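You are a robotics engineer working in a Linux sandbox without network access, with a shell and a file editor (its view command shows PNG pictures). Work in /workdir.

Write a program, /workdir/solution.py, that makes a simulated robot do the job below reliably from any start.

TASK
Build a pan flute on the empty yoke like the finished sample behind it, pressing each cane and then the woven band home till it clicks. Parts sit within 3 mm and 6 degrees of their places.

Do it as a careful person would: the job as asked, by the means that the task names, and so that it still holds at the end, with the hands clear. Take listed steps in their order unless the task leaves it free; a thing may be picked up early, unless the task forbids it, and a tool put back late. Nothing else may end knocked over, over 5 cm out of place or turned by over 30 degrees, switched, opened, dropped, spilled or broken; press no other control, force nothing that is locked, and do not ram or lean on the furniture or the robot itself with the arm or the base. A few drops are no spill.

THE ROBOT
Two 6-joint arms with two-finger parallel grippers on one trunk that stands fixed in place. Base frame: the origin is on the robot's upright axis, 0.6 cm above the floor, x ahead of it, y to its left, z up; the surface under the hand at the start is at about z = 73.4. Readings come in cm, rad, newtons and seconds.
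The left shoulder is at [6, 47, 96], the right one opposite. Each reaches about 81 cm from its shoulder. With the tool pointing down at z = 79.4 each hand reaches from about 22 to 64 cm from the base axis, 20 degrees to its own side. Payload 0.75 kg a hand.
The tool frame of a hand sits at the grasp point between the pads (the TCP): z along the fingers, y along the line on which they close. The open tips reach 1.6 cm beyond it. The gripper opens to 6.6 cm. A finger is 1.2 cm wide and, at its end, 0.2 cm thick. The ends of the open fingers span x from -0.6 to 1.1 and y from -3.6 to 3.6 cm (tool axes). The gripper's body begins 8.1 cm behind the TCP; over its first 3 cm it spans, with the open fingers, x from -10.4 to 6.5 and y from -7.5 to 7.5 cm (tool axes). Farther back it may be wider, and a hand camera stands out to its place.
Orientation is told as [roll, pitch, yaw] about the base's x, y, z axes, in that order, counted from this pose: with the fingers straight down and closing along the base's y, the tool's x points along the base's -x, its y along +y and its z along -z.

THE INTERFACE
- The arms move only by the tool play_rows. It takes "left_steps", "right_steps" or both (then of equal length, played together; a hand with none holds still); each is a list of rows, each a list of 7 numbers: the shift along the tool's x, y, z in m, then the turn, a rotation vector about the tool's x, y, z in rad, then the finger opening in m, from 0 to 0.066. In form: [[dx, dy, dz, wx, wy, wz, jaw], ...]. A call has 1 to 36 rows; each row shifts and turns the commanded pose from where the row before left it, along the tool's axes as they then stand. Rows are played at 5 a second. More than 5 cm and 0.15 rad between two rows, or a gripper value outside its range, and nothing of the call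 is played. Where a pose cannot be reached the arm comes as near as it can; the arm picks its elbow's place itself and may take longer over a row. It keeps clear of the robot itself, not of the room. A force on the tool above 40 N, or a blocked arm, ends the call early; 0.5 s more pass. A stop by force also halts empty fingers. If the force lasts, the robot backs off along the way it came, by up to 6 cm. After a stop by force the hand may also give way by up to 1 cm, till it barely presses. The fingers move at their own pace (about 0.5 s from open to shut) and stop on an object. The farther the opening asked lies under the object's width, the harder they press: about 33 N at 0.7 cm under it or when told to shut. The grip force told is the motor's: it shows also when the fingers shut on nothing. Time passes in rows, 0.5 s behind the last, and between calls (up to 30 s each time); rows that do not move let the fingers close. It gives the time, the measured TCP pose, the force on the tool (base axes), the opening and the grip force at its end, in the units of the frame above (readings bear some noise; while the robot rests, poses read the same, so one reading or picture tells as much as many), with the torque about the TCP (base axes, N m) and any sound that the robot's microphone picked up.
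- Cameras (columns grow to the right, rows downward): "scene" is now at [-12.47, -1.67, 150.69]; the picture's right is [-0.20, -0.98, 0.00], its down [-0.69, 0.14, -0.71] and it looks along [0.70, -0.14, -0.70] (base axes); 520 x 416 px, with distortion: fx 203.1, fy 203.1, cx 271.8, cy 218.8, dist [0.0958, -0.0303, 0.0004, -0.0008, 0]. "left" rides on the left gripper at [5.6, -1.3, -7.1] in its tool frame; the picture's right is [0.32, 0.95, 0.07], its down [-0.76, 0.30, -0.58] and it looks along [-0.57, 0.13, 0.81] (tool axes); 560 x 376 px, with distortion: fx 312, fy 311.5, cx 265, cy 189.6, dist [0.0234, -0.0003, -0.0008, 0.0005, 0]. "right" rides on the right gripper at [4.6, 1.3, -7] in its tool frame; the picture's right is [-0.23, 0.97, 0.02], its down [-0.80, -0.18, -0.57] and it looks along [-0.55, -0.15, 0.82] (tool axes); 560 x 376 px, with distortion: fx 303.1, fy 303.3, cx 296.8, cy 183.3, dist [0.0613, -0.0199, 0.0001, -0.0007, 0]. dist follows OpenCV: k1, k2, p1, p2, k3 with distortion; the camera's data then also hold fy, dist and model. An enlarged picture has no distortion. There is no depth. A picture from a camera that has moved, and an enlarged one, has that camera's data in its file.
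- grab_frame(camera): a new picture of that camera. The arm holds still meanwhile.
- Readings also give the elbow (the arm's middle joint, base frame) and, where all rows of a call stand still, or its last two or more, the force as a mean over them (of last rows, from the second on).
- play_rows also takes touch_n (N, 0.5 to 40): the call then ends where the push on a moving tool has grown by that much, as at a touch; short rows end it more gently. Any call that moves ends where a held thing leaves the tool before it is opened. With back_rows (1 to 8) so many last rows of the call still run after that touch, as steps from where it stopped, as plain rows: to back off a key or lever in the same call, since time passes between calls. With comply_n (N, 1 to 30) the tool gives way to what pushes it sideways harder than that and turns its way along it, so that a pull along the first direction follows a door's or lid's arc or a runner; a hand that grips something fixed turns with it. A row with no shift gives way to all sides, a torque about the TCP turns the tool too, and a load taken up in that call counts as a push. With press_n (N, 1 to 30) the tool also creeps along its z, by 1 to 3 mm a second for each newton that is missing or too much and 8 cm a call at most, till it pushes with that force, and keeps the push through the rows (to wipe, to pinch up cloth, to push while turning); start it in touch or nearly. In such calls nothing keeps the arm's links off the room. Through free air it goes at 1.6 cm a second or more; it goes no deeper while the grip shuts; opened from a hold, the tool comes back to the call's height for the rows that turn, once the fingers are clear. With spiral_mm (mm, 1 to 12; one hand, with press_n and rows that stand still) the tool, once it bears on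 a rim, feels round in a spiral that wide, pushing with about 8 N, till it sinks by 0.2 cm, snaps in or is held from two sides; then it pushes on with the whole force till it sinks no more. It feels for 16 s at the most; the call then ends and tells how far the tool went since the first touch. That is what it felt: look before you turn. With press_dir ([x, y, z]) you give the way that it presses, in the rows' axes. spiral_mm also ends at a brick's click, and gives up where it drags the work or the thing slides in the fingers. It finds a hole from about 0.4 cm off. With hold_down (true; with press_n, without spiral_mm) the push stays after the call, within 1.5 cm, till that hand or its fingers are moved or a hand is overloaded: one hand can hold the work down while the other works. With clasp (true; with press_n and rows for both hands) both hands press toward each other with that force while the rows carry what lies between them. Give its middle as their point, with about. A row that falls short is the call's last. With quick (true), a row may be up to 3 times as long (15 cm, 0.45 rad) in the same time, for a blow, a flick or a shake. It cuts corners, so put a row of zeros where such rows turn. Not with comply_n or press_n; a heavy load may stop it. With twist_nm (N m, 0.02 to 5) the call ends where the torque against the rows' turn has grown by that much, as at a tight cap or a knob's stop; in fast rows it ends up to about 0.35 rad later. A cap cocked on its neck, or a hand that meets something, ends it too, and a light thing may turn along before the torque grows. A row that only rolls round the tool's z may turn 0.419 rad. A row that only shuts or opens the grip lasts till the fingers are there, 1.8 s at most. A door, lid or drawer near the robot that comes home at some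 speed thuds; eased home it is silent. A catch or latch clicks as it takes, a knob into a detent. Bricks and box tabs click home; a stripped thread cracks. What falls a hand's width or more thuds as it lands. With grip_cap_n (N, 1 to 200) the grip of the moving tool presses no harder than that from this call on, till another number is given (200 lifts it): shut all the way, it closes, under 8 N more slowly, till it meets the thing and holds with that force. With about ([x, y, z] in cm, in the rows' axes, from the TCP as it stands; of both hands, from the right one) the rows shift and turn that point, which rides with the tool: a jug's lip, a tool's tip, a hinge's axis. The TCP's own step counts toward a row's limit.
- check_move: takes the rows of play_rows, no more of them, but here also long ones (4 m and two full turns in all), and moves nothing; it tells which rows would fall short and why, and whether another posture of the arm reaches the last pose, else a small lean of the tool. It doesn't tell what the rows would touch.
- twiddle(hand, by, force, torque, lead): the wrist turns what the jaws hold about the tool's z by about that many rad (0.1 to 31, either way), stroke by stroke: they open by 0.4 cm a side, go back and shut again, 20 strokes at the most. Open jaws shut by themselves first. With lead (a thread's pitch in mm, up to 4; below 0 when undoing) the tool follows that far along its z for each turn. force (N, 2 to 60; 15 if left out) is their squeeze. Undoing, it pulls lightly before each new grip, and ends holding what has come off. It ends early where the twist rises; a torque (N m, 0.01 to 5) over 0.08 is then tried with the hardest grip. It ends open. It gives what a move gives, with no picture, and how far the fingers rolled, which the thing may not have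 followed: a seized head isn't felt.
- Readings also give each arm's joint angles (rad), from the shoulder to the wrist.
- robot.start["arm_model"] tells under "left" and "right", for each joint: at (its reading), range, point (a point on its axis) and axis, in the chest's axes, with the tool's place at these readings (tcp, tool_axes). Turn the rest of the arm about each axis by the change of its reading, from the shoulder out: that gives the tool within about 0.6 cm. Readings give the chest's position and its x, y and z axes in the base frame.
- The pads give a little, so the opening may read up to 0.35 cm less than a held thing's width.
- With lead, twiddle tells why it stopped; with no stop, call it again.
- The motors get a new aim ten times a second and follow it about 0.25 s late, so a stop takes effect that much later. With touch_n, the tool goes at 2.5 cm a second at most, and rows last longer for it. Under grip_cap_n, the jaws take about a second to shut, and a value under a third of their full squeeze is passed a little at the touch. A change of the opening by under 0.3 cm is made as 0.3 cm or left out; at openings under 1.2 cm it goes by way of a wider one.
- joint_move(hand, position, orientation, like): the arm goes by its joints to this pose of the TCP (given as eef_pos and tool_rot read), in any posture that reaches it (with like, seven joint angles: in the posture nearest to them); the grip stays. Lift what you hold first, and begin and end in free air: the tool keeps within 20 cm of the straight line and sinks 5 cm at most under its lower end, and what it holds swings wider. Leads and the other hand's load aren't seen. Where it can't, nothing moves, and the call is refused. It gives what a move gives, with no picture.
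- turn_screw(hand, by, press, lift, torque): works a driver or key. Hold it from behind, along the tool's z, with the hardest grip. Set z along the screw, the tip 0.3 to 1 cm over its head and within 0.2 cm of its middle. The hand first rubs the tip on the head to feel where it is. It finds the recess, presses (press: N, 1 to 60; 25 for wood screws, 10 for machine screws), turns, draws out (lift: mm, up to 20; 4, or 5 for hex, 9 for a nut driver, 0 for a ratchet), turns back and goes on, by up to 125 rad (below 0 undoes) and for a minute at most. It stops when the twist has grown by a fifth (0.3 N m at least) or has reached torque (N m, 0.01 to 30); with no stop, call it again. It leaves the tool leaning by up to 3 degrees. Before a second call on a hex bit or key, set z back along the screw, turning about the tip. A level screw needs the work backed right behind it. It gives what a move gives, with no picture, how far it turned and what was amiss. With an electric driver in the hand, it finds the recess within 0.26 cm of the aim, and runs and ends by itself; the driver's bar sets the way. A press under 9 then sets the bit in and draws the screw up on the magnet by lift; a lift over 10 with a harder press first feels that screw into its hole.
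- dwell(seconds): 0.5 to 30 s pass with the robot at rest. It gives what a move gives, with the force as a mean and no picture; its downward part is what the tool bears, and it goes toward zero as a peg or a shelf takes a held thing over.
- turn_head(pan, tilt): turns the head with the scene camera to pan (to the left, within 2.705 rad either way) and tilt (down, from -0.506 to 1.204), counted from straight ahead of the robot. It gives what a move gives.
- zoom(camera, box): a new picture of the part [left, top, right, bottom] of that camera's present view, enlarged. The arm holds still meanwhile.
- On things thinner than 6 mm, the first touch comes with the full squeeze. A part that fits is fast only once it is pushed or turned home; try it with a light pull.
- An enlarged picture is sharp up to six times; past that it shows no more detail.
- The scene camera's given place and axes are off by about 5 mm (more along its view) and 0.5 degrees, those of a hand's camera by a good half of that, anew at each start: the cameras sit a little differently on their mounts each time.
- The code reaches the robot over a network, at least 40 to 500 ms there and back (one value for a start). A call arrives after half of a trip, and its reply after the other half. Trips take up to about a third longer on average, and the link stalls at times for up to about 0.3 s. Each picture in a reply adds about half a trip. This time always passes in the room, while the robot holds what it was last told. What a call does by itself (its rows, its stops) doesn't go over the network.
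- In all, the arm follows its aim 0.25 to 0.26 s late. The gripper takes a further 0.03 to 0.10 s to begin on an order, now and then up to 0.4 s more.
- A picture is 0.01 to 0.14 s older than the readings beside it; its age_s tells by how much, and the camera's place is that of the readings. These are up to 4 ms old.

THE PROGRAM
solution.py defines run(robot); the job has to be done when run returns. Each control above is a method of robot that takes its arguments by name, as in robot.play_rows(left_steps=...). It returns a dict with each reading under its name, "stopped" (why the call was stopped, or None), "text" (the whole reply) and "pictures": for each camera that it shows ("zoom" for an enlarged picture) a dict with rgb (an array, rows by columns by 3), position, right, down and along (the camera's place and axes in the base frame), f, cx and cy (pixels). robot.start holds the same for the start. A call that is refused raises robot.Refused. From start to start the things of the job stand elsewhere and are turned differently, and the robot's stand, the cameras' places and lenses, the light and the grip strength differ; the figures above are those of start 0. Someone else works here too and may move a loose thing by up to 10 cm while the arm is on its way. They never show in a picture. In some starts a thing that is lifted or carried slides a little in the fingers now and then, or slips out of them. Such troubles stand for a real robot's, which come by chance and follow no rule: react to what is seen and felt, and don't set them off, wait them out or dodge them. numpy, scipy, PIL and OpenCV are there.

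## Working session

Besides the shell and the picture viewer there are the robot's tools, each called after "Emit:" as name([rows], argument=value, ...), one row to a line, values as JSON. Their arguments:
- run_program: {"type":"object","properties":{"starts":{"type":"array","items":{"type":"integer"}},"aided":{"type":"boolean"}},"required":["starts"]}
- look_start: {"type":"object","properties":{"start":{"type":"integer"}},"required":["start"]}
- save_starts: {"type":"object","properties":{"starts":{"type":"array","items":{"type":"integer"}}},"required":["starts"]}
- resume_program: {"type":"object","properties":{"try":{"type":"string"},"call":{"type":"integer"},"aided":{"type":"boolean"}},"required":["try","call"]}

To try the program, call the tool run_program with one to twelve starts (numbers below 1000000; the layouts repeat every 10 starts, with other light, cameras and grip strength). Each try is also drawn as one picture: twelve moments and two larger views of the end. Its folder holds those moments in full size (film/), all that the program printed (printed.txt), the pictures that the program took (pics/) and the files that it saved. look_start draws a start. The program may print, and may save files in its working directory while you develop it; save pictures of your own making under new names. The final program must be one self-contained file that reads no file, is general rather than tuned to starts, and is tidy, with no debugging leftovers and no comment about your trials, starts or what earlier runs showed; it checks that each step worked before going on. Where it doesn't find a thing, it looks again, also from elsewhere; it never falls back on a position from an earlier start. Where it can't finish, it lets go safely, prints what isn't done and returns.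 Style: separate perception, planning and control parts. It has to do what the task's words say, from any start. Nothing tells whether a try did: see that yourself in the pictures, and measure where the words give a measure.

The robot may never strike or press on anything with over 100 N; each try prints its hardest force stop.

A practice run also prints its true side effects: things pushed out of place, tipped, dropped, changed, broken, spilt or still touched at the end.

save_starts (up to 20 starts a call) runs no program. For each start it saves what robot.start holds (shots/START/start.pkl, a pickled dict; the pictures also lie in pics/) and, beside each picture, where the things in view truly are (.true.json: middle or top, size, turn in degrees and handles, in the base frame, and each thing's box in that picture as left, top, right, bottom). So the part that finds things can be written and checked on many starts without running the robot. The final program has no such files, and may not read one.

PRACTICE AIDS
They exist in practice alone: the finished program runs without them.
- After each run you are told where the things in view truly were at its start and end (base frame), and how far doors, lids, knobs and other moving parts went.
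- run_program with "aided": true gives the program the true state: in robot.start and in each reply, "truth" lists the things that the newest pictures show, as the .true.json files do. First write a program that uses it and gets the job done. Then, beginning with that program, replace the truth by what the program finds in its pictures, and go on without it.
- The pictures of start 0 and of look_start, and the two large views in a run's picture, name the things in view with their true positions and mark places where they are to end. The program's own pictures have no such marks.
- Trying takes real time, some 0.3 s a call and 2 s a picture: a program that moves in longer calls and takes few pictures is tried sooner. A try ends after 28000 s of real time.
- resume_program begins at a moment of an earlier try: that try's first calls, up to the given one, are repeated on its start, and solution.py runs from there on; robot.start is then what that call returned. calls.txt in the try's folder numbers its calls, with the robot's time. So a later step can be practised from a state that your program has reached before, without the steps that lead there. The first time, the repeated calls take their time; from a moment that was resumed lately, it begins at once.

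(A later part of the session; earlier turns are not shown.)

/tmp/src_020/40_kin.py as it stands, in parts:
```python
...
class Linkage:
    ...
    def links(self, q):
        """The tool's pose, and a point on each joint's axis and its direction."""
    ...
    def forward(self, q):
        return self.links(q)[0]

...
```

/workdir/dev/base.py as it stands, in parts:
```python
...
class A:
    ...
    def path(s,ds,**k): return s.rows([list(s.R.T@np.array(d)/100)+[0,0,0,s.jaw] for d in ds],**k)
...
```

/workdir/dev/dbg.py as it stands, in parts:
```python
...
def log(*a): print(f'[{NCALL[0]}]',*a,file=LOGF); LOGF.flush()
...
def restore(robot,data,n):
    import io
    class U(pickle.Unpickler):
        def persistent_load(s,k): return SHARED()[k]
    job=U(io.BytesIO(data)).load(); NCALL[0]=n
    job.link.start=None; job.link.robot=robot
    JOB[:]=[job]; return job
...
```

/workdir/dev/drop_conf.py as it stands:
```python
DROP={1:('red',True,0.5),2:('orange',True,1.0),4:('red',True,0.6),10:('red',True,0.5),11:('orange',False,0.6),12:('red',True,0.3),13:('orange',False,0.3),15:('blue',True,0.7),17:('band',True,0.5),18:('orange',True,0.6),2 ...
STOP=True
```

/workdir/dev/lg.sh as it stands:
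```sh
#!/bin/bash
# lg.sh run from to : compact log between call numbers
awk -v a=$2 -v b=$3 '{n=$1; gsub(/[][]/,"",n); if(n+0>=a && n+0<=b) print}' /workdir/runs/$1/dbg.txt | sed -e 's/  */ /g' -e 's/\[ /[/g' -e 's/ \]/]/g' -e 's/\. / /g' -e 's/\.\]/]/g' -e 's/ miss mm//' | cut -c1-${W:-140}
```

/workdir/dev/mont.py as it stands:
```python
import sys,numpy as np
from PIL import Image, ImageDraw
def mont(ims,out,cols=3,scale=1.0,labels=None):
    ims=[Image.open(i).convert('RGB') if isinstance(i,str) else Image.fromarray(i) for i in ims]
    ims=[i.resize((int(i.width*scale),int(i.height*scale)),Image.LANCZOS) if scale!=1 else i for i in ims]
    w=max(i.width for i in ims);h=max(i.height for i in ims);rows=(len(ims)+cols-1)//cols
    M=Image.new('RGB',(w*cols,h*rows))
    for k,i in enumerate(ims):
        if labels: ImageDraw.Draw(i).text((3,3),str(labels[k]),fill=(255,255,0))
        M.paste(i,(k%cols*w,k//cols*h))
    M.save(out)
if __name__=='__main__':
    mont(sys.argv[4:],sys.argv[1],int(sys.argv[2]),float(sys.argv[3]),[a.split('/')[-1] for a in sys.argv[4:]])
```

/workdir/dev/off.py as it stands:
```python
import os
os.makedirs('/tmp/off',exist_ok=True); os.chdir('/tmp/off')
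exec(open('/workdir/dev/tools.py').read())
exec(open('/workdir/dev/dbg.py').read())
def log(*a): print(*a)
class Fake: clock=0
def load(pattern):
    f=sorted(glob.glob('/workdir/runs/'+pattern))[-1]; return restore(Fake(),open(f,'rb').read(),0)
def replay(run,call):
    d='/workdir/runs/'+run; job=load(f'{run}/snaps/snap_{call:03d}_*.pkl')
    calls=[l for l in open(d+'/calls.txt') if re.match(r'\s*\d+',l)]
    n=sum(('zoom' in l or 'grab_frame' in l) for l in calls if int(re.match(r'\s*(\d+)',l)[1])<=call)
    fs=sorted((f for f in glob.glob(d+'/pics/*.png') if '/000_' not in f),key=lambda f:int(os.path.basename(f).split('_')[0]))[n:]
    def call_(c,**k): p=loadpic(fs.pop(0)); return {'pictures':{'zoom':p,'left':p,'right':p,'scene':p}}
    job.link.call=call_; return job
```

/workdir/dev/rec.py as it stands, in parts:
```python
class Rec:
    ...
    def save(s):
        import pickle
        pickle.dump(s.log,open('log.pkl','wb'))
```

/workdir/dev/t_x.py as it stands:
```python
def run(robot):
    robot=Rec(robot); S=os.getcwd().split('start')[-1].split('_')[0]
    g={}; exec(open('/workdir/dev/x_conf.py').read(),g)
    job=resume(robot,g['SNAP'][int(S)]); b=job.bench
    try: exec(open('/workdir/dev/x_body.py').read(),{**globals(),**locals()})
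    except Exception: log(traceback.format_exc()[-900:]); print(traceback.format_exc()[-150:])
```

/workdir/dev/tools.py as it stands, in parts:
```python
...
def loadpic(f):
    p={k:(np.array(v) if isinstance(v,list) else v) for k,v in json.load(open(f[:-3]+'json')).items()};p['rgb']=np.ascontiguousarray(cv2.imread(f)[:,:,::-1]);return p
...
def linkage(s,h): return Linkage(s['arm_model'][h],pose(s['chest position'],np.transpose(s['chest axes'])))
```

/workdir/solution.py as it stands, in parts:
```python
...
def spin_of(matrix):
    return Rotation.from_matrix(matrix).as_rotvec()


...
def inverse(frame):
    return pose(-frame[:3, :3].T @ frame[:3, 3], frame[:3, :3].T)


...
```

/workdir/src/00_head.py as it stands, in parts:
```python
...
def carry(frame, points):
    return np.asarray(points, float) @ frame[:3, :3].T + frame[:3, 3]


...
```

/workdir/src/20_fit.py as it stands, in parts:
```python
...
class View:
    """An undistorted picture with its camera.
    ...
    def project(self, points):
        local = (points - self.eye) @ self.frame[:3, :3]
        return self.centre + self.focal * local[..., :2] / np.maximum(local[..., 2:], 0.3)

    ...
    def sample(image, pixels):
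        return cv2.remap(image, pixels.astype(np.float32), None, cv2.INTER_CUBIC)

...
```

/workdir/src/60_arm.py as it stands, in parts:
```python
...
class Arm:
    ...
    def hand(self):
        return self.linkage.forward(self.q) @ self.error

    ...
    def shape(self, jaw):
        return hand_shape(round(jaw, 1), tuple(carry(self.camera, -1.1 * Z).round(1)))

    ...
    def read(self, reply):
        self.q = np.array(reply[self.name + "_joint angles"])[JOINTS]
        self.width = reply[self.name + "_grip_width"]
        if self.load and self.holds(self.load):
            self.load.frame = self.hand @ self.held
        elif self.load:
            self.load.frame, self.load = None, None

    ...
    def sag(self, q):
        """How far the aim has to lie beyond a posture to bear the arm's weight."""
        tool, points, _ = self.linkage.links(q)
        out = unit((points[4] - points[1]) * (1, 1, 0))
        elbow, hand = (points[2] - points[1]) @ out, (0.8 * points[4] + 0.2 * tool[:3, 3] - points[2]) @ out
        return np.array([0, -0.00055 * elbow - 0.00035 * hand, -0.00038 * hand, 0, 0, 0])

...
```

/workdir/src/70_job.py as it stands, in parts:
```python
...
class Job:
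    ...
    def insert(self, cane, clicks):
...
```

Emit:
run_program(starts=[1,2,4,10,11,12,13,15,17,18,20,21], aided=true)

```text
start 1: the program ran to its end; ended at 210 s after 116 calls; force stops 0; side effects: none; picture: runs/027_start1/film.png
truly, at the start (base frame, cm): red-banded cane middle [54.2, -40.6, 82.3], turned -89.0 degrees; orange-banded cane middle [53.0, 10.8, 81.4], turned -89.0 degrees; yellow-banded cane middle [52.7, 21.2, 80.6], turned -89.0 degrees; green-banded cane middle [54.1, -35.4, 80.2], turned -89.0 degrees; teal-banded cane middle [53.1, 5.6, 79.5], turned -89.0 degrees; blue-banded cane middle [52.9, 16.0, 78.9], turned -89.0 degrees; purple-banded cane middle [54.3, -45.8, 78.4], turned -89.0 degrees; woven band middle [41.9, -25.1, 74.3], turned -70.0 degrees; flute yoke middle [52.6, -13.6, 78.2], turned -89.0 degrees
truly, at the end (base frame, cm): red-banded cane middle [52.4, -7.2, 82.7], turned -63.0 degrees; orange-banded cane middle [53.0, 10.8, 81.4], turned -89.0 degrees; yellow-banded cane middle [52.7, 21.2, 80.6], turned -89.0 degrees; green-banded cane middle [54.1, -35.4, 80.2], turned -89.0 degrees; teal-banded cane middle [53.1, 5.6, 79.5], turned -89.0 degrees; blue-banded cane middle [52.9, 16.0, 78.9], turned -89.0 degrees; purple-banded cane middle [54.3, -45.8, 78.4], turned -89.0 degrees; woven band middle [41.9, -25.1, 74.3], turned -70.0 degrees; flute yoke middle [52.6, -13.6, 78.2], turned -88.0 degrees; finished sample flute middle [81.6, -12.9, 91.7], turned -89.0 degrees
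Trying again, as the red cane slipped out.
recovered

start 2: the program ran to its end; ended at 326 s after 200 calls; force stops 0; side effects: none; picture: runs/027_start2/film.png
truly, at the start (base frame, cm): red-banded cane middle [53.9, 7.0, 82.2], turned -88.0 degrees; orange-banded cane middle [55.8, -44.3, 81.3], turned -88.0 degrees; yellow-banded cane middle [53.5, 17.4, 80.5], turned -88.0 degrees; green-banded cane middle [54.1, 1.8, 80.1], turned -88.0 degrees; teal-banded cane middle [55.6, -39.1, 79.5], turned -88.0 degrees; blue-banded cane middle [56.0, -49.5, 78.9], turned -88.0 degrees; purple-banded cane middle [53.7, 12.2, 78.3], turned -88.0 degrees; woven band middle [35.0, -27.3, 74.3], turned -77.0 degrees; flute yoke middle [53.8, -17.4, 78.2], turned -88.0 degrees
truly, at the end (base frame, cm): red-banded cane middle [53.5, -11.0, 82.6], turned 156.0 degrees; orange-banded cane middle [37.1, -24.8, 74.5], turned -166.0 degrees; yellow-banded cane middle [53.5, 17.4, 80.5], turned -88.0 degrees; green-banded cane middle [54.1, 1.8, 80.1], turned -88.0 degrees; teal-banded cane middle [55.6, -39.1, 79.5], turned -88.0 degrees; blue-banded cane middle [56.0, -49.5, 78.9], turned -88.0 degrees; purple-banded cane middle [53.7, 12.2, 78.3], turned -88.0 degrees; woven band middle [35.0, -27.3, 74.3], turned -77.0 degrees; flute yoke middle [53.8, -17.3, 78.2], turned -88.0 degrees
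Trying again, as the orange cane slipped out.
Trying again, as no way was found to take the orange cane.
Trying again, as no way was found to take the orange cane.
Trying again, as no way was found to take the orange cane.
Trying again, as no way was found to take the orange cane.
Trying again, as no way was found to take the orange cane.
Giving up, as no way was found to take the orange cane.
Not pressed home: orange cane, yellow cane, green cane, teal cane, blue cane, purple cane, band.

start 4: the program ran to its end; ended at 471 s after 138 calls; force stops 0; side effects: none; picture: runs/027_start4/film.png
truly, at the start (base frame, cm): red-banded cane middle [56.6, -26.5, 82.9], turned -89.0 degrees; orange-banded cane middle [55.8, 24.8, 82.0], turned -89.0 degrees; yellow-banded cane middle [56.7, -31.7, 81.2], turned -89.0 degrees; green-banded cane middle [55.9, 14.5, 80.8], turned -89.0 degrees; teal-banded cane middle [55.9, 19.6, 80.1], turned -89.0 degrees; blue-banded cane middle [56.7, -36.9, 79.5], turned -89.0 degrees; purple-banded cane middle [55.7, 30.0, 79.0], turned -89.0 degrees; woven band middle [45.6, -17.7, 74.9], turned -53.0 degrees; comb frame middle [57.6, 98.8, 79.9], turned -89.0 degrees; foundation frame middle [57.5, 103.8, 79.9], turned -89.0 degrees; crown board middle [39.8, 106.0, 75.3], turned -89.0 degrees; comb frame middle [57.5, 108.8, 79.9], turned -89.0 degrees
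truly, at the end (base frame, cm): red-banded cane middle [55.1, 1.6, 83.3], turned 43.0 degrees; orange-banded cane middle [55.8, 24.8, 82.0], turned -89.0 degrees; green-banded cane middle [55.9, 14.5, 80.8], turned -89.0 degrees; teal-banded cane middle [55.9, 19.6, 80.1], turned -89.0 degrees; purple-banded cane middle [55.7, 30.0, 79.0], turned -89.0 degrees; woven band middle [45.6, -17.7, 74.9], turned -52.0 degrees; flute yoke middle [55.2, -4.8, 78.8], turned -89.0 degrees; finished sample flute middle [84.2, -4.3, 92.3], turned -89.0 degrees
Trying again, as the red cane slipped out.
recovered

start 10: the program ran to its end; ended at 313 s after 191 calls; force stops 0; side effects: none; picture: runs/027_start10/film.png
truly, at the start (base frame, cm): red-banded cane middle [52.4, 9.4, 81.9], turned -91.0 degrees; orange-banded cane middle [52.5, 19.8, 81.0], turned -91.0 degrees; yellow-banded cane middle [52.0, -36.8, 80.2], turned -91.0 degrees; green-banded cane middle [51.9, -42.0, 79.8], turned -91.0 degrees; teal-banded cane middle [52.5, 14.6, 79.1], turned -91.0 degrees; blue-banded cane middle [51.9, -47.2, 78.5], turned -91.0 degrees; purple-banded cane middle [52.4, 4.2, 78.0], turned -91.0 degrees; woven band middle [34.4, -28.9, 73.9], turned 87.0 degrees; flute yoke middle [51.2, -15.0, 77.8], turned -91.0 degrees
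truly, at the end (base frame, cm): red-banded cane middle [51.2, -8.7, 82.3], turned -166.0 degrees; orange-banded cane middle [52.5, 19.8, 81.0], turned -91.0 degrees; yellow-banded cane middle [52.0, -36.8, 80.2], turned -91.0 degrees; green-banded cane middle [51.9, -42.0, 79.8], turned -91.0 degrees; teal-banded cane middle [52.5, 14.6, 79.1], turned -91.0 degrees; blue-banded cane middle [51.9, -47.2, 78.5], turned -91.0 degrees; purple-banded cane middle [52.3, 4.1, 78.0], turned -93.0 degrees; woven band middle [34.4, -28.9, 73.9], turned 87.0 degrees; flute yoke middle [51.2, -15.0, 77.8], turned -91.0 degrees; finished sample flute middle [80.2, -15.3, 91.3], turned -91.0 degrees
Trying again, as the red cane slipped out.
Trying again, as the grip missed the red cane.
Trying again, as the grip missed the red cane.
Trying again, as the grip missed the red cane.
recovered

start 11: the program ran to its end; ended at 219 s after 134 calls; force stops 0; side effects: none; picture: runs/027_start11/film.png
truly, at the start (base frame, cm): red-banded cane middle [54.2, -40.6, 83.1], turned -89.0 degrees; orange-banded cane middle [53.0, 10.8, 82.2], turned -89.0 degrees; yellow-banded cane middle [52.7, 21.2, 81.4], turned -89.0 degrees; green-banded cane middle [54.1, -35.4, 81.0], turned -89.0 degrees; teal-banded cane middle [53.1, 5.6, 80.4], turned -89.0 degrees; blue-banded cane middle [52.9, 16.0, 79.8], turned -89.0 degrees; purple-banded cane middle [54.3, -45.8, 79.2], turned -89.0 degrees; woven band middle [41.9, -25.1, 75.2], turned -70.0 degrees; flute yoke middle [52.6, -13.6, 79.1], turned -89.0 degrees; comb frame middle [54.1, 90.0, 80.2], turned -89.0 degrees; foundation frame middle [54.0, 95.0, 80.2], turned -89.0 degrees; crown board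 middle [36.2, 97.0, 75.6], turned -89.0 degrees; comb frame middle [53.9, 100.0, 80.2], turned -89.0 degrees
truly, at the end (base frame, cm): red-banded cane middle [52.4, -7.2, 83.5], turned -85.0 degrees; orange-banded cane middle [52.4, -9.6, 82.6], turned 69.0 degrees; yellow-banded cane middle [52.7, 21.2, 81.4], turned -89.0 degrees; green-banded cane middle [54.1, -35.4, 81.0], turned -89.0 degrees; teal-banded cane middle [53.1, 5.6, 80.4], turned -89.0 degrees; blue-banded cane middle [52.9, 16.0, 79.8], turned -89.0 degrees; purple-banded cane middle [54.3, -45.8, 79.2], turned -89.0 degrees; woven band middle [41.9, -25.1, 75.2], turned -70.0 degrees; flute yoke middle [52.5, -13.6, 79.1], turned -89.0 degrees; finished sample flute middle [81.6, -12.9, 92.5], turned -89.0 degrees
Trying again, as the orange cane slipped out.
recovered

start 12: the program ran to its end; ended at 253 s after 119 calls; force stops 0; side effects: none; picture: runs/027_start12/film.png
truly, at the start (base frame, cm): red-banded cane middle [53.9, 7.0, 82.7], turned -88.0 degrees; orange-banded cane middle [55.8, -44.3, 81.8], turned -88.0 degrees; yellow-banded cane middle [53.5, 17.4, 81.0], turned -88.0 degrees; green-banded cane middle [54.1, 1.8, 80.6], turned -88.0 degrees; teal-banded cane middle [55.6, -39.1, 80.0], turned -88.0 degrees; blue-banded cane middle [56.0, -49.5, 79.4], turned -88.0 degrees; purple-banded cane middle [53.7, 12.2, 78.8], turned -88.0 degrees; woven band middle [35.0, -27.3, 74.8], turned -77.0 degrees; flute yoke middle [53.8, -17.4, 78.7], turned -88.0 degrees
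truly, at the end (base frame, cm): red-banded cane middle [53.5, -11.0, 83.1], turned -98.0 degrees; orange-banded cane middle [55.8, -44.3, 81.8], turned -88.0 degrees; yellow-banded cane middle [53.5, 17.4, 81.0], turned -88.0 degrees; green-banded cane middle [54.1, 1.8, 80.6], turned -88.0 degrees; teal-banded cane middle [55.6, -39.1, 80.0], turned -88.0 degrees; blue-banded cane middle [56.0, -49.5, 79.4], turned -88.0 degrees; purple-banded cane middle [53.7, 12.2, 78.8], turned -88.0 degrees; woven band middle [35.0, -27.3, 74.8], turned -77.0 degrees; flute yoke middle [53.7, -17.3, 78.7], turned -88.0 degrees; finished sample flute middle [82.8, -16.3, 92.1], turned -88.0 degrees
Trying again, as the red cane is not seen in the hand.
Trying again, as the right arm stopped: stopped in row 8 (right hand): the held thing left the tool; the commanded pose is now the measured one.
recovered

start 13: the program ran to its end; ended at 974 s after 456 calls; force stops 0; side effects: none; picture: runs/027_start13/film.png
truly, at the start (base frame, cm): red-banded cane middle [54.1, -19.5, 83.3], turned -90.0 degrees; orange-banded cane middle [53.8, 26.7, 82.4], turned -90.0 degrees; yellow-banded cane middle [53.8, 37.1, 81.6], turned -90.0 degrees; green-banded cane middle [54.1, -24.7, 81.2], turned -90.0 degrees; teal-banded cane middle [53.9, 21.5, 80.5], turned -90.0 degrees; blue-banded cane middle [53.8, 31.9, 79.9], turned -90.0 degrees; purple-banded cane middle [54.1, -29.9, 79.4], turned -90.0 degrees; woven band middle [42.4, -23.7, 75.3], turned -90.0 degrees; flute yoke middle [53.0, 2.3, 79.2], turned -90.0 degrees
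truly, at the end (base frame, cm): red-banded cane middle [53.0, 8.6, 83.7], turned 80.0 degrees; orange-banded cane middle [53.0, 6.3, 82.8], turned -76.0 degrees; yellow-banded cane middle [53.0, 4.0, 82.0], turned -88.0 degrees; green-banded cane middle [53.0, 1.8, 81.6], turned -63.0 degrees; teal-banded cane middle [53.0, -0.3, 80.9], turned 151.0 degrees; blue-banded cane middle [53.0, -2.4, 80.3], turned -174.0 degrees; purple-banded cane middle [53.0, -4.3, 79.8], turned -39.0 degrees; woven band middle [53.0, 2.3, 80.7], turned -90.0 degrees
Trying again, as the band is not where it was.
The pan flute is built.

start 15: the program ran to its end; ended at 866 s after 399 calls; force stops 0; side effects: none; picture: runs/027_start15/film.png
truly, at the start (base frame, cm): red-banded cane middle [56.6, 15.1, 82.7], turned -90.0 degrees; orange-banded cane middle [56.6, 25.5, 81.8], turned -90.0 degrees; yellow-banded cane middle [56.6, 20.3, 81.0], turned -90.0 degrees; green-banded cane middle [56.5, 30.7, 80.6], turned -90.0 degrees; teal-banded cane middle [56.7, -31.1, 79.9], turned -90.0 degrees; blue-banded cane middle [56.7, -25.9, 79.3], turned -90.0 degrees; purple-banded cane middle [56.7, -36.3, 78.8], turned -90.0 degrees; woven band middle [34.4, -18.1, 74.7], turned -131.0 degrees; flute yoke middle [55.6, -4.1, 78.6], turned -90.0 degrees; comb frame middle [59.4, 99.4, 79.7], turned -90.0 degrees
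truly, at the end (base frame, cm): red-banded cane middle [55.6, 2.3, 83.1], turned 115.0 degrees; orange-banded cane middle [55.6, -0.1, 82.2], turned 141.0 degrees; yellow-banded cane middle [55.6, -2.4, 81.4], turned 120.0 degrees; green-banded cane middle [55.6, -4.6, 81.0], turned 81.0 degrees; teal-banded cane middle [55.6, -6.7, 80.3], turned -77.0 degrees; blue-banded cane middle [55.6, -8.7, 79.7], turned 54.0 degrees; purple-banded cane middle [56.7, -36.3, 78.8], turned -90.0 degrees; woven band middle [34.4, -18.1, 74.7], turned -131.0 degrees; flute yoke middle [55.6, -4.1, 78.6], turned -90.0 degrees; finished sample flute middle [84.6, -4.0, 92.1], turned -90.0 degrees
Trying again, as the blue cane slipped out.
recovered

start 17: the program ran to its end; ended at 1591 s after 950 calls; force stops 2, the hardest at 40 N; side effects: none; picture: runs/027_start17/film.png
truly, at the start (base frame, cm): red-banded cane middle [54.0, 7.9, 82.6], turned -88.0 degrees; orange-banded cane middle [55.4, -38.3, 81.7], turned -88.0 degrees; yellow-banded cane middle [54.1, 2.7, 80.9], turned -88.0 degrees; green-banded cane middle [55.8, -48.7, 80.5], turned -88.0 degrees; teal-banded cane middle [53.8, 13.1, 79.9], turned -88.0 degrees; blue-banded cane middle [55.6, -43.5, 79.3], turned -88.0 degrees; purple-banded cane middle [53.6, 18.3, 78.7], turned -88.0 degrees; woven band middle [45.4, -26.0, 74.7], turned -88.0 degrees
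truly, at the end (base frame, cm): red-banded cane middle [53.5, -10.2, 83.0], turned 143.0 degrees; orange-banded cane middle [53.6, -12.6, 82.1], turned 77.0 degrees; yellow-banded cane middle [53.7, -14.9, 81.3], turned -23.0 degrees; green-banded cane middle [53.7, -17.1, 80.9], turned -74.0 degrees; teal-banded cane middle [53.8, -19.2, 80.3], turned -102.0 degrees; blue-banded cane middle [53.9, -21.2, 79.7], turned 81.0 degrees; purple-banded cane middle [53.9, -23.2, 79.1], turned -106.0 degrees; woven band middle [53.7, -16.6, 80.0], turned -88.0 degrees; flute yoke middle [53.7, -16.6, 78.6], turned -88.0 degrees
Trying again, as the band slipped out.
Trying again, as the band is not home.
Trying again, as the right arm stopped: stopped in row 6 (right hand): the force on the tool passed its limit at 40 N (the readings are from after the stop); the commanded pose is now the measured one.
Trying again, as the blue cane is not seen on the yoke.
Trying again, as the yoke has shifted on its stand.
Trying again, as the right arm stopped: stopped in row 6 (right hand): the force on the tool passed its limit at 40 N (the readings are from after the stop); the commanded pose is now the measured one.
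Giving up, as the yoke has shifted on its stand.
Not pressed home: band.

start 18: the program ran to its end; ended at 269 s after 144 calls; force stops 0; side effects: none; picture: runs/027_start18/film.png
truly, at the start (base frame, cm): red-banded cane middle [57.9, -39.4, 83.4], turned -85.0 degrees; orange-banded cane middle [52.3, 22.1, 82.5], turned -85.0 degrees; yellow-banded cane middle [52.8, 16.9, 81.7], turned -85.0 degrees; green-banded cane middle [57.5, -34.3, 81.3], turned -85.0 degrees; teal-banded cane middle [53.3, 11.7, 80.6], turned -85.0 degrees; blue-banded cane middle [58.4, -44.6, 80.0], turned -85.0 degrees; purple-banded cane middle [53.8, 6.6, 79.5], turned -85.0 degrees; woven band middle [42.4, -23.3, 75.4], turned -110.0 degrees; comb frame middle [49.1, 90.8, 80.4], turned -85.0 degrees; foundation frame middle [48.7, 95.8, 80.4], turned -85.0 degrees; comb frame middle [48.2, 100.8, 80.4], turned -85.0 degrees; flute yoke middle [54.5, -12.6, 79.3], turned -85.0 degrees; crown board middle [30.8, 96.7, 75.8], turned -85.0 degrees
truly, at the end (base frame, cm): red-banded cane middle [53.9, -6.3, 83.8], turned -72.0 degrees; orange-banded cane middle [54.1, -8.7, 82.9], turned -37.0 degrees; yellow-banded cane middle [52.8, 16.9, 81.7], turned -85.0 degrees; green-banded cane middle [57.5, -34.3, 81.3], turned -85.0 degrees; teal-banded cane middle [53.3, 11.7, 80.6], turned -85.0 degrees; blue-banded cane middle [58.4, -44.6, 80.0], turned -85.0 degrees; purple-banded cane middle [53.8, 6.6, 79.5], turned -85.0 degrees; woven band middle [37.5, -30.5, 75.4], turned -109.0 degrees; flute yoke middle [54.4, -12.7, 79.3], turned -85.0 degrees; finished sample flute middle [83.4, -10.0, 92.8], turned -85.0 degrees
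Trying again, as the orange cane slipped out.
recovered

start 20: the program ran to its end; ended at 2105 s after 1197 calls; force stops 3, the hardest at 44 N; side effects: none; picture: runs/027_start20/film.png
truly, at the start (base frame, cm): red-banded cane middle [52.4, 9.4, 82.0], turned -91.0 degrees; orange-banded cane middle [52.5, 19.8, 81.1], turned -91.0 degrees; yellow-banded cane middle [52.0, -36.8, 80.3], turned -91.0 degrees; green-banded cane middle [51.9, -42.0, 79.9], turned -91.0 degrees; teal-banded cane middle [52.5, 14.6, 79.2], turned -91.0 degrees; blue-banded cane middle [51.9, -47.2, 78.6], turned -91.0 degrees; purple-banded cane middle [52.4, 4.2, 78.1], turned -91.0 degrees; woven band middle [34.4, -28.9, 74.0], turned 87.0 degrees; flute yoke middle [51.2, -15.0, 77.9], turned -91.0 degrees
truly, at the end (base frame, cm): red-banded cane middle [51.2, -8.7, 82.4], turned -63.0 degrees; orange-banded cane middle [51.2, -11.1, 81.5], turned 15.0 degrees; yellow-banded cane middle [51.2, -13.3, 80.7], turned 70.0 degrees; green-banded cane middle [51.1, -15.5, 80.3], turned 75.0 degrees; teal-banded cane middle [51.1, -17.7, 79.6], turned -106.0 degrees; blue-banded cane middle [51.1, -19.7, 79.0], turned 75.0 degrees; purple-banded cane middle [51.1, -21.7, 78.5], turned -32.0 degrees; woven band middle [51.2, -15.1, 79.3], turned -91.0 degrees; flute yoke middle [51.2, -15.1, 77.9], turned -91.0 degrees
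Trying again, as the band slipped out.
Trying again, as the grip missed the band.
Trying again, as the right arm stopped: stopped in row 6 (right hand): the force on the tool passed its limit at 42 N (the readings are from after the stop); the commanded pose is now the measured one.
Trying again, as the band is not home.
Trying again, as the right arm stopped: stopped in row 6 (right hand): the force on the tool passed its limit at 40 N (the readings are from after the stop); the commanded pose is now the measured one.
Trying again, as the band is not home.
Giving up, as the right arm stopped: stopped in row 6 (right hand): the force on the tool passed its limit at 44 N (the readings are from after the stop); the commanded pose is now the measured one.
Not pressed home: band.

start 21: the program ran to its end; ended at 767 s after 439 calls; force stops 0; side effects: none; picture: runs/027_start21/film.png
truly, at the start (base frame, cm): red-banded cane middle [54.2, -40.6, 81.9], turned -89.0 degrees; orange-banded cane middle [53.0, 10.8, 81.0], turned -89.0 degrees; yellow-banded cane middle [52.7, 21.2, 80.2], turned -89.0 degrees; green-banded cane middle [54.1, -35.4, 79.8], turned -89.0 degrees; teal-banded cane middle [53.1, 5.6, 79.2], turned -89.0 degrees; blue-banded cane middle [52.9, 16.0, 78.6], turned -89.0 degrees; purple-banded cane middle [54.3, -45.8, 78.0], turned -89.0 degrees; woven band middle [41.9, -25.1, 74.0], turned -70.0 degrees; flute yoke middle [52.6, -13.6, 77.9], turned -89.0 degrees
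truly, at the end (base frame, cm): red-banded cane middle [52.4, -7.3, 82.3], turned -95.0 degrees; orange-banded cane middle [52.5, -9.7, 81.4], turned -70.0 degrees; yellow-banded cane middle [52.5, -11.9, 80.6], turned 15.0 degrees; green-banded cane middle [52.6, -14.1, 80.2], turned 78.0 degrees; teal-banded cane middle [52.6, -16.3, 79.6], turned -20.0 degrees; blue-banded cane middle [52.7, -18.3, 79.0], turned 15.0 degrees; purple-banded cane middle [52.7, -20.3, 78.4], turned 80.0 degrees; woven band middle [52.5, -13.7, 79.3], turned -89.0 degrees
Trying again, as the band slipped out.
The pan flute is built.
```

```bash
cd /workdir
c() { sed -e 's/  */ /g' -e 's/\[ /[/g' -e 's/ \]/]/g' -e 's/ miss mm//' | cut -c1-${1:-150}; }
for r in 17 20; do awk '/DROP/{f=1} f' runs/027_start$r/dbg.txt | grep -E "DROP|heard|INSPECT band|TRUE|TROUBLE" | awk '!/TRUE/ || !s++' | head -9 | c 170; echo; done
grep -B5 -m1 "force on the tool passed" runs/027_start17/dbg.txt | c 110; echo
awk '/DROP/{f=1} f' runs/027_start10/dbg.txt | grep -B6 -m1 "grip missed" | c 120; echo
awk '/DROP/{f=1} f' runs/027_start20/dbg.txt | grep -B5 -m1 "grip missed" | c 120
```

```text
[352] DROP band [52.43 -19.54 99.51]
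[354] TROUBLE the band slipped out
[376] TRUE [('red-band', [53.5, -10.2, 83.0], 143.0, 0), ('purple-b', [54.0, -23.2, 79.1], -105.0, 0), ('woven ba', [53.7, -16.3, 94.9], -88.0, 179)] est [53.59 -16.37 94
[405] INSPECT band True [-0.26 1.11 -0.33] tilt [-0.1 -1.91] f 164 clicks 7 [([53.8, -16.6, 80.0], 180, [79.2, 80.8])]
[423] INSPECT band True [-0.27 1.07 -0.32] tilt [-0.09 -2.03] f 169 clicks 7 [([53.8, -16.6, 80.0], 180, [79.2, 80.8])]
[564] INSPECT band True [1.52 0.51 -1.13] tilt [0.01 -0.61] f 208 clicks 7 [([53.7, -16.6, 80.0], 180, [79.2, 80.8])]
[564] TROUBLE the band is not home
[577] INSPECT band True [1.52 0.59 -1.21] tilt [-0. -0.65] f 213 clicks 7 [([53.7, -16.6, 80.0], 180, [79.2, 80.8])]
[594] INSPECT band True [1.49 0.42 -1.04] tilt [-0.02 -0.56] f 218 clicks 7 [([53.7, -16.6, 80.0], 180, [79.2, 80.8])]

[333] DROP band [50.9 -16.35 100.78]
[335] TROUBLE the band slipped out
[349] TROUBLE the grip missed the band
[376] TRUE [('red-band', [51.2, -8.6, 82.4], -63.0, 0), ('purple-b', [51.1, -21.6, 78.5], -32.0, 0), ('woven ba', [51.3, -15.3, 94.5], -92.0, 171)] est [51.04 -15.97 94.4
[408] INSPECT band True [-0.1 0.95 -0.55] tilt [-0. -1.96] f 166 clicks 7 [([51.1, -15.1, 79.3], 180, [78.5, 80.1])]
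[427] INSPECT band True [0.01 0.15 -0.7] tilt [-0.07 -0.77] f 170 clicks 7 [([51.1, -15.1, 79.3], 180, [78.5, 80.1])]
[571] TROUBLE the right arm stopped: stopped in row 6 (right hand): the force on the tool passed its limit at 42 N (the readings are from after the stop); the commanded p
[585] INSPECT band True [-0.16 0.44 -0.19] tilt [-0.13 -1.93] f 210 clicks 7 [([51.1, -15.1, 79.3], 180, [78.5, 80.1])]
[605] INSPECT band True [-0.46 0.66 -0.14] tilt [-0.14 -1.83] f 215 clicks 7 [([51.2, -15.0, 79.3], 180, [78.5, 80.1])]

[728] urge -17 right [-1.94 0.26 0.1] deg [-0.11 0.17 0.16] F [-5. -3. 14.] w 0.0
[729] urge -21 right [-2.07 0.11 0.22] deg [-0.09 0.07 0.21] F [-1. 0. 19.] w 0.0
[730] urge -25 right [-2.08 0.1 -0.] deg [-0.09 0.01 0.31] F [1. 2. 22.] w 0.0
[731] urge -29 right [-2.14 0.07 -1.18] deg [-0.15 0.11 0.31] F [3. 2. 26.] w 0.0
[732] urge -33 right [-1.67 -0.27 0.36] deg [0.05 0.22 0.16] F [4. 2. 30.] w 0.0
[733] TEXT stops so far: 1, the hardest at 40 N | stopped in row 6 (right hand): the force on the tool passed 

[68] fit 21 sight red cane 1 sup [0.68] [273] step [0.05 0.12 0.09] [-2.53 -4.11 -0.12]
[69] slide right [55.2 -64.07 71.63] deg [6.33 9.06 -17.95] F [-1. -11. 9.] w 3.9
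[70] slide right [55.2 -64.07 71.63] deg [6.33 9.06 -17.95] F [-1. -11. 10.] w 3.9
[71] slide right [55.2 -64.07 71.63] deg [6.33 9.06 -17.95] F [-1. -11. 9.] w 3.9
[72] slide right [55.2 -64.07 71.63] deg [6.33 9.06 -17.95] F [-1. -11. 10.] w 3.9
[73] grip right 0.0 -> 0.0 25.9
[73] TROUBLE the grip missed the red cane

[345] > travel right t=680
[347] fit 142 find_hand 11 sup [0.68] [527] step [0.12 0.04 0.13] [0.16 0.01 0.19]
[347] fit 143 sight band 1 sup [0.73] [882] step [0.35 -0.18 0.67] [-1.35 -0.92 -0.49]
[348] slide right [-0.01 0.12 1.07] deg [0.15 0.09 0.14] F [-0. -1. 2.] w 5.01
[349] grip right 0.0 -> 0.0 24.4
[349] TROUBLE the grip missed the band
```

```bash
cd /workdir && python3 - <<'EOF'
import json,glob,collections,re
C=collections.Counter()
for f in glob.glob('shots/*/pics/*scene*.true.json'):
    t=json.load(open(f));t=t.get('things',t) if isinstance(t,dict) else t
    for x in t:
        if 'woven' in x['name']: C[x['tilt']]+=1
print('band tilt at start',C)
P=collections.Counter()
for f in glob.glob('runs/02[3467]*/dbg.txt'):
    for m in re.finditer(r'heard: (\w+)[^\n]*\n\[\d+\] +(\w+ \S+)',open(f).read()): P[m[1],re.sub('left|right','',m[2])]+=1
print(sorted(P.items()))
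EOF
cat > /tmp/d.py <<'EOF'
exec(open('/workdir/dev/off.py').read())
fs=sorted(glob.glob('/workdir/runs/027_start10/snaps/snap_0[67]*_a.pkl'))
for f in fs[:7]:
    job=restore(Fake(),open(f,'rb').read(),0); a=job.builder; print(f[-9:],a.q,a.aim,a.hand[:3,3],a.error[:3,3])
print(a.linkage.limits.T)
EOF
python3 /tmp/d.py; dev/lg.sh 027_start10 64 68 | grep -v transfer | cut -c1-120
```

```text
band tilt at start Counter({0: 60})
[(('snap', 'urge -13'), 36), (('snap', 'urge -17'), 106), (('snap', 'urge -21'), 71), (('snap', 'urge -25'), 5), (('snap', 'urge -9'), 6), (('thud', 'TROUBLE the'), 3)]
067_a.pkl [ 1.27  0.75  1.39 -0.62  0.5  -2.03] [ 1.39  0.83  1.32 -0.67  0.42 -2.2 ] [27.41 10.08 82.32] [0. 0. 0.]
069_a.pkl [ 1.27  0.75  1.39 -0.62  0.5  -2.03] [ 1.51  1.12  1.02 -0.72  0.44 -2.43] [27.41 10.08 82.32] [0. 0. 0.]
070_a.pkl [ 1.27  0.75  1.39 -0.62  0.5  -2.03] [ 1.63  1.4   0.72 -0.77  0.47 -2.66] [27.41 10.08 82.32] [0. 0. 0.]
071_a.pkl [ 1.27  0.75  1.39 -0.62  0.5  -2.03] [ 1.75  1.69  0.42 -0.83  0.49 -2.88] [27.41 10.08 82.32] [0. 0. 0.]
072_a.pkl [ 1.27  0.75  1.39 -0.62  0.5  -2.03] [ 1.87  1.98  0.12 -0.88  0.51 -3.11] [27.41 10.08 82.32] [0. 0. 0.]
073_a.pkl [ 1.27  0.75  1.38 -0.62  0.5  -2.03] [ 1.87  1.98  0.12 -0.88  0.51 -3.11] [27.42 10.19 82.39] [0. 0. 0.]
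074_a.pkl [ 1.27  0.75  1.38 -0.62  0.5  -2.03] [ 1.87  1.98  0.12 -0.88  0.51 -3.11] [27.42 10.19 82.39] [0. 0. 0.]
[[-3.05 -1.82  0.03 -3.05 -1.83 -3.05]
 [ 3.05  1.22  3.11  3.05  2.2   3.05]]
[65] > fetch red cane t=106
[65] > pick right red cane t=106
[65] > travel right t=106
[68] fit 20 find_hand 11 sup [0] [0] step [0 0 0] [0 0 0]
[68] fit 21 sight red cane 1 sup [0.68] [273] step [0.05 0.12 0.09] [-2.53 -4.11 -0.12]
```

```bash
cd /workdir && a=$(grep "sight band" runs/027_start17/dbg.txt | head -2 | awk '{print $1}' | tr -d '[]'); python3 - $a <<'EOF'
import glob,re,os,sys
sys.path.insert(0,'dev')
from mont import mont
def pic(run,call):
    d='runs/'+run
    calls=[l for l in open(d+'/calls.txt') if re.match(r'\s*\d+',l)]
    n=sum(('zoom' in l or 'grab_frame' in l) for l in calls if int(re.match(r'\s*(\d+)',l)[1])<call)
    return sorted((f for f in glob.glob(d+'/pics/*.png') if '/000_' not in f),key=lambda f:int(os.path.basename(f).split('_')[0]))[n]
mont([pic('027_start17',int(c)) for c in sys.argv[1:]]+[pic('027_start20',347)],'/tmp/o.png',3,0.9)
EOF
```

```text
(no output)
```

View /tmp/o.png

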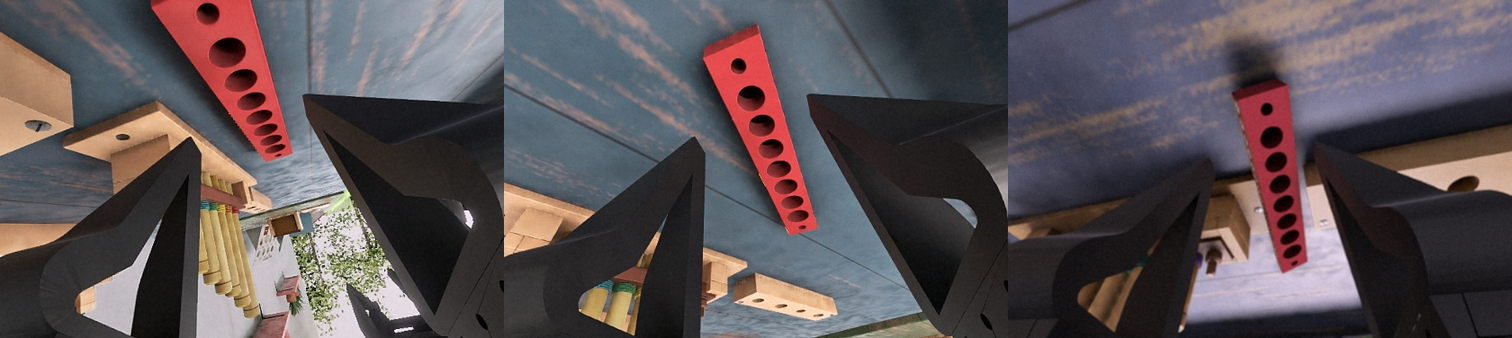

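```bash
cd /workdir && cat > /tmp/d.py <<'EOF'
exec(open('/workdir/dev/off.py').read())
R=[]
for f in sorted(glob.glob('/workdir/runs/02[3467]*/snaps/snap_*_a.pkl')):
    job=restore(Fake(),open(f,'rb').read(),0)
    for a in job.arms:
        P=carry(a.hand,a.shape(3.0).points); j=a.linkage.links(a.q)[1]; Fo=np.linspace(j[2],j[4],9)
        miss=np.linalg.norm((a.linkage.forward(a.aim-a.sag(a.q))-a.linkage.forward(a.q))[:3,3])
        R.append((np.hypot(*P[:,:2].T).min(),np.hypot(*Fo[:,:2].T).min(),miss,a.q[0]*-a.side,f[14:26]+f[-10:-6],P[np.hypot(*P[:,:2].T).argmin()]))
def show(rs):
    for r in rs: print(np.round(r[:4],2),r[4],r[5].round())
seen=set()
show([r for r in R if r[2]>4.5 and (r[4][:12],round(r[0])) not in seen and not seen.add((r[4][:12],round(r[0])))][:14]); print()
ok=[r for r in R if r[2]<2.5 and 'start10/' not in r[4]]
show(sorted(ok,key=lambda r:r[0])[:12:3]); show(sorted(ok,key=lambda r:r[1])[:6:3]); show(sorted(ok,key=lambda r:-r[3])[:2])
EOF
python3 /tmp/d.py
```

```text
[46.49 42.7   4.95  0.6 ] 023_start103_152 [46. -6. 86.]
[46.51 42.71  6.08  0.6 ] 023_start103_153 [46. -6. 86.]
[44.87 39.07  5.38  0.73] 023_start103_167 [45. -1. 96.]
[48.59 44.37  4.65  0.54] 023_start103_215 [48. -8. 87.]
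[51.56 47.2   4.97  0.44] 023_start103_443 [ 49. -14.  89.]
[45.   41.91  4.87  0.62] 023_start104_089 [44. -7. 87.]
[43.72 43.09  4.6  -0.55] 023_start104_103 [36. 25. 92.]
[46.98 43.91  4.73  0.55] 023_start104_169 [47. -6. 89.]
[37.89 34.48  4.64  0.87] 023_start104_218 [ 38.  -4. 103.]
[49.94 48.    4.95  0.4 ] 023_start104_346 [ 48. -15.  89.]
[49.33 46.48  4.88  0.44] 023_start104_363 [ 47. -14.  93.]
[50.08 43.87  4.83 -0.49] 023_start105_076 [49. 11. 88.]
[52.04 46.63  4.53 -0.4 ] 023_start105_126 [51. 11. 89.]
[52.72 47.57  5.4  -0.36] 023_start105_178 [51. 13. 90.]

[13.01 14.4   0.58  1.36] 026_start0/s_087 [13.  0. 93.]
[13.32 14.74  0.65  1.35] 023_start100_217 [13.  0. 92.]
[14.03 15.33  0.48  1.35] 027_start20/_085 [14.  0. 92.]
[14.17 15.46  0.66  1.33] 023_start101_268 [14. -0. 93.]
[13.01 14.4   0.58  1.36] 026_start0/s_087 [13.  0. 93.]
[13.32 14.74  0.65  1.35] 023_start100_217 [13.  0. 92.]
[13.01 14.4   0.58  1.36] 026_start0/s_087 [13.  0. 93.]
[13.87 15.11  0.81  1.36] 027_start20/_203 [14.  1. 92.]
```

```bash
cd /workdir && cat > dev/x_conf.py <<'EOF'
SNAP={10:'/workdir/runs/027_start10/snaps/snap_067_a.pkl'}
EOF
cat > dev/x_body.py <<'EOF'
arm=job.builder
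def ask(q):
    st=inverse(arm.nominal.forward(arm.aim))@arm.nominal.forward(q)
    r=robot.check_move(right_steps=[np.r_[st[:3,3]/100,spin_of(st[:3,:3]),0.039].tolist()])
    P=carry(arm.nominal.forward(q),arm.shape(3.9).points); j=arm.nominal.links(q)[1]
    log(q,'wrist',j[4].round(),'near',P[np.hypot(*P[:,:2].T).argmin()].round(1),r['text'][:230].replace('\n',' '))
ask(arm.q); ask(arm.aim)
for d in ((0,0,0,0,0,1.5),(0,-.15,0,0,0,0),(0,0,0,0,.7,0)): ask(arm.aim+d)
EOF
cat src/*.py dev/dbg.py dev/t_x.py > solution.py
```

```text
(no output)
```

Emit:
resume_program(try="027_start10", call=67)

```text
start 10: the program ran to its end; ended at 122 s after 5 calls; force stops 0; side effects: none; picture: runs/028_start10/film.png
truly, at the start (base frame, cm): red-banded cane middle [52.4, 9.4, 81.9], turned -91.0 degrees; orange-banded cane middle [52.5, 19.8, 81.0], turned -91.0 degrees; yellow-banded cane middle [52.0, -36.8, 80.2], turned -91.0 degrees; green-banded cane middle [51.9, -42.0, 79.8], turned -91.0 degrees; teal-banded cane middle [52.5, 14.6, 79.1], turned -91.0 degrees; blue-banded cane middle [51.9, -47.2, 78.5], turned -91.0 degrees; purple-banded cane middle [52.4, 4.2, 78.0], turned -91.0 degrees; woven band middle [34.4, -28.9, 73.9], turned 87.0 degrees; flute yoke middle [51.2, -15.0, 77.8], turned -91.0 degrees
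truly, at the end (base frame, cm): red-banded cane middle [25.2, 18.9, 74.2], turned -34.0 degrees; orange-banded cane middle [52.5, 19.8, 81.0], turned -91.0 degrees; yellow-banded cane middle [52.0, -36.8, 80.2], turned -91.0 degrees; green-banded cane middle [51.9, -42.0, 79.8], turned -91.0 degrees; teal-banded cane middle [52.5, 14.6, 79.1], turned -91.0 degrees; blue-banded cane middle [51.9, -47.2, 78.5], turned -91.0 degrees; purple-banded cane middle [52.3, 4.1, 78.0], turned -93.0 degrees; woven band middle [34.4, -28.9, 73.9], turned 87.0 degrees; flute yoke middle [51.2, -15.0, 77.8], turned -91.0 degrees
```

```bash
cd /workdir && cat runs/028_start10/dbg.txt | cut -c1-330
```

```text
[68] [ 1.27  0.75  1.39 -0.62  0.5  -2.03] wrist [21.  1. 98.] near [14.4  0.5 86.2] every row is in reach
[69] [ 1.39  0.83  1.32 -0.67  0.42 -2.2 ] wrist [15.  3. 95.] near [10.3  0.8 83. ] every row is in reach
[70] [ 1.39  0.83  1.32 -0.67  0.42 -0.7 ] wrist [15.  3. 95.] near [ 6.9 10.1 88.6] every row is in reach
[71] [ 1.39  0.68  1.32 -0.67  0.42 -2.2 ] wrist [ 15.   3. 103.] near [10.6  2.2 90.3] every row is in reach
[72] [ 1.39  0.83  1.32 -0.67  1.12 -2.2 ] wrist [15.  3. 95.] near [10.1 -3.5 86. ] every row is in reach
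```

```bash
cd /workdir && python3 - <<'EOF'
s=open('dev/x_body.py').read().split('ask(arm.q)')[0]
open('dev/x_body.py','w').write(s+'''
for d in ((.12,.29,-.3,-.05,.02,-.23),(.02,0,0,0,0,0),(.06,0,0,0,0,0),(0,.06,0,0,0,0)): ask(arm.aim+d)
''')
EOF
```

```text
(no output)
```

Emit:
resume_program(try="027_start10", call=67)

```text
start 10: the program ran to its end; ended at 122 s after 4 calls; force stops 0; side effects: none; picture: runs/029_start10/film.png
truly, at the start (base frame, cm): red-banded cane middle [52.4, 9.4, 81.9], turned -91.0 degrees; orange-banded cane middle [52.5, 19.8, 81.0], turned -91.0 degrees; yellow-banded cane middle [52.0, -36.8, 80.2], turned -91.0 degrees; green-banded cane middle [51.9, -42.0, 79.8], turned -91.0 degrees; teal-banded cane middle [52.5, 14.6, 79.1], turned -91.0 degrees; blue-banded cane middle [51.9, -47.2, 78.5], turned -91.0 degrees; purple-banded cane middle [52.4, 4.2, 78.0], turned -91.0 degrees; woven band middle [34.4, -28.9, 73.9], turned 87.0 degrees; flute yoke middle [51.2, -15.0, 77.8], turned -91.0 degrees
truly, at the end (base frame, cm): red-banded cane middle [25.2, 18.9, 74.2], turned -34.0 degrees; orange-banded cane middle [52.5, 19.8, 81.0], turned -91.0 degrees; yellow-banded cane middle [52.0, -36.8, 80.2], turned -91.0 degrees; green-banded cane middle [51.9, -42.0, 79.8], turned -91.0 degrees; teal-banded cane middle [52.5, 14.6, 79.1], turned -91.0 degrees; blue-banded cane middle [51.9, -47.2, 78.5], turned -91.0 degrees; purple-banded cane middle [52.3, 4.1, 78.0], turned -93.0 degrees; woven band middle [34.4, -28.9, 73.9], turned 87.0 degrees; flute yoke middle [51.2, -15.0, 77.8], turned -91.0 degrees
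```

```bash
cd /workdir && cat runs/029_start10/dbg.txt | cut -c1-330; sed -n '/^ *6[79] /p' runs/027_start10/calls.txt | cut -c1-250
```

```text
[68] [ 1.51  1.12  1.02 -0.72  0.44 -2.43] wrist [ 9.  8. 87.] near [ 7.6  3.2 75.7] right hand would fall short: row 1 (row 1: the arm would meet the robot's body; short by 11.3 cm and 0.367 rad; no clear posture reaches the last pose from here)
[69] [ 1.41  0.83  1.32 -0.67  0.42 -2.2 ] wrist [14.  4. 95.] near [ 9.4  0.9 83. ] every row is in reach
[70] [ 1.45  0.83  1.32 -0.67  0.42 -2.2 ] wrist [12.  4. 95.] near [ 7.5  1.  83. ] every row is in reach
[71] [ 1.39  0.89  1.32 -0.67  0.42 -2.2 ] wrist [15.  3. 92.] near [10.2 -0.  80.2] right hand would fall short: row 1 (row 1: the arm would meet the robot's body; short by 3.8 cm and 0.052 rad; no clear posture reaches the last pose from here; it does with the tool turned by [-0.157, 0.209, 0.017] rad about the 
67 121.5 s play_rows
69 122.7 s play_rows
```

```bash
cd /workdir && python3 - <<'EOF'
from PIL import Image
im=Image.open('runs/029_start10/film.png'); print(im.size); w,h=im.size
im.crop((0,int(h*0.55),w,h)).resize((int(w*0.75),int(h*0.45*0.75))).save('/tmp/o.png')
EOF
```

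```text
(1280, 1000)
```

View /tmp/o.png

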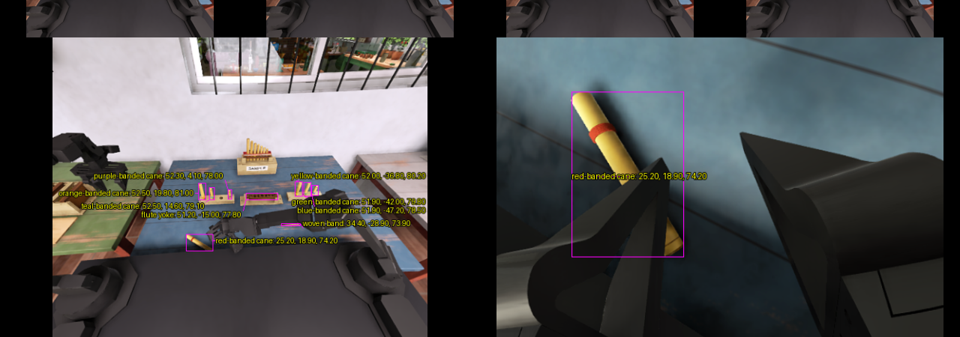

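```bash
cd /workdir && cat > /tmp/d.py <<'EOF'
exec(open('/workdir/dev/off.py').read())
for f in sorted(glob.glob('/workdir/runs/027_start10/snaps/snap_07[5-9]_a.pkl')):
    job=restore(Fake(),open(f,'rb').read(),0); a=job.builder; print(f[-9:],a.q,a.aim)
for s in (0,5,13):
    v=View(loadpic(glob.glob(f'/workdir/shots/{s}/pics/*scene.png')[0]))
    xs=np.arange(5,30,0.25)
    c=v.sample(v.smooth,v.project(np.array([[(x,y,83.3) for x in xs] for y in (-20,-10,0,10,20)]))).mean(0)
    g=np.linalg.norm(np.diff(c,axis=0),axis=1); print(s,xs[g.argmax()])
EOF
python3 /tmp/d.py
```

```text
075_a.pkl [ 1.27  0.75  1.38 -0.62  0.5  -2.03] [ 1.87  1.98  0.12 -0.88  0.51 -3.11]
076_a.pkl [ 0.12 -0.04  2.67  0.73  0.43 -2.61] [ 1.27  0.73  1.37 -0.62  0.5  -2.03]
077_a.pkl [ 0.12 -0.05  2.67  0.72  0.44 -2.6 ] [ 1.27  0.73  1.37 -0.62  0.5  -2.03]
078_a.pkl [ 0.12 -0.05  2.67  0.72  0.44 -2.6 ] [ 1.27  0.73  1.37 -0.62  0.5  -2.03]
0 21.5
5 23.5
13 17.5
```

```bash
cd /workdir && cat > /tmp/d.py <<'EOF'
exec(open('/workdir/dev/off.py').read())
for s in (0,5,13):
    v=View(loadpic(glob.glob(f'/workdir/shots/{s}/pics/*scene.png')[0]))
    xs=np.arange(10,23,1.0)
    c=np.median(v.sample(v.smooth,v.project(np.array([[(x,y,83.3) for x in xs] for y in range(-25,26,5)]))),axis=0)
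    print(s,(c[:,2]-c[:,0]).round())
EOF
python3 /tmp/d.py
```

```text
0 [ 5.  5.  5.  5.  4.  5.  5.  5.  6. 12. 15. 22. 31.]
5 [ 4.  4.  3.  4.  4.  4.  4.  4.  8.  9. 10. 16. 22.]
13 [-4. -5. -5. -5. -5. -6. -5. -4.  1.  4.  5.  9. 12.]
```

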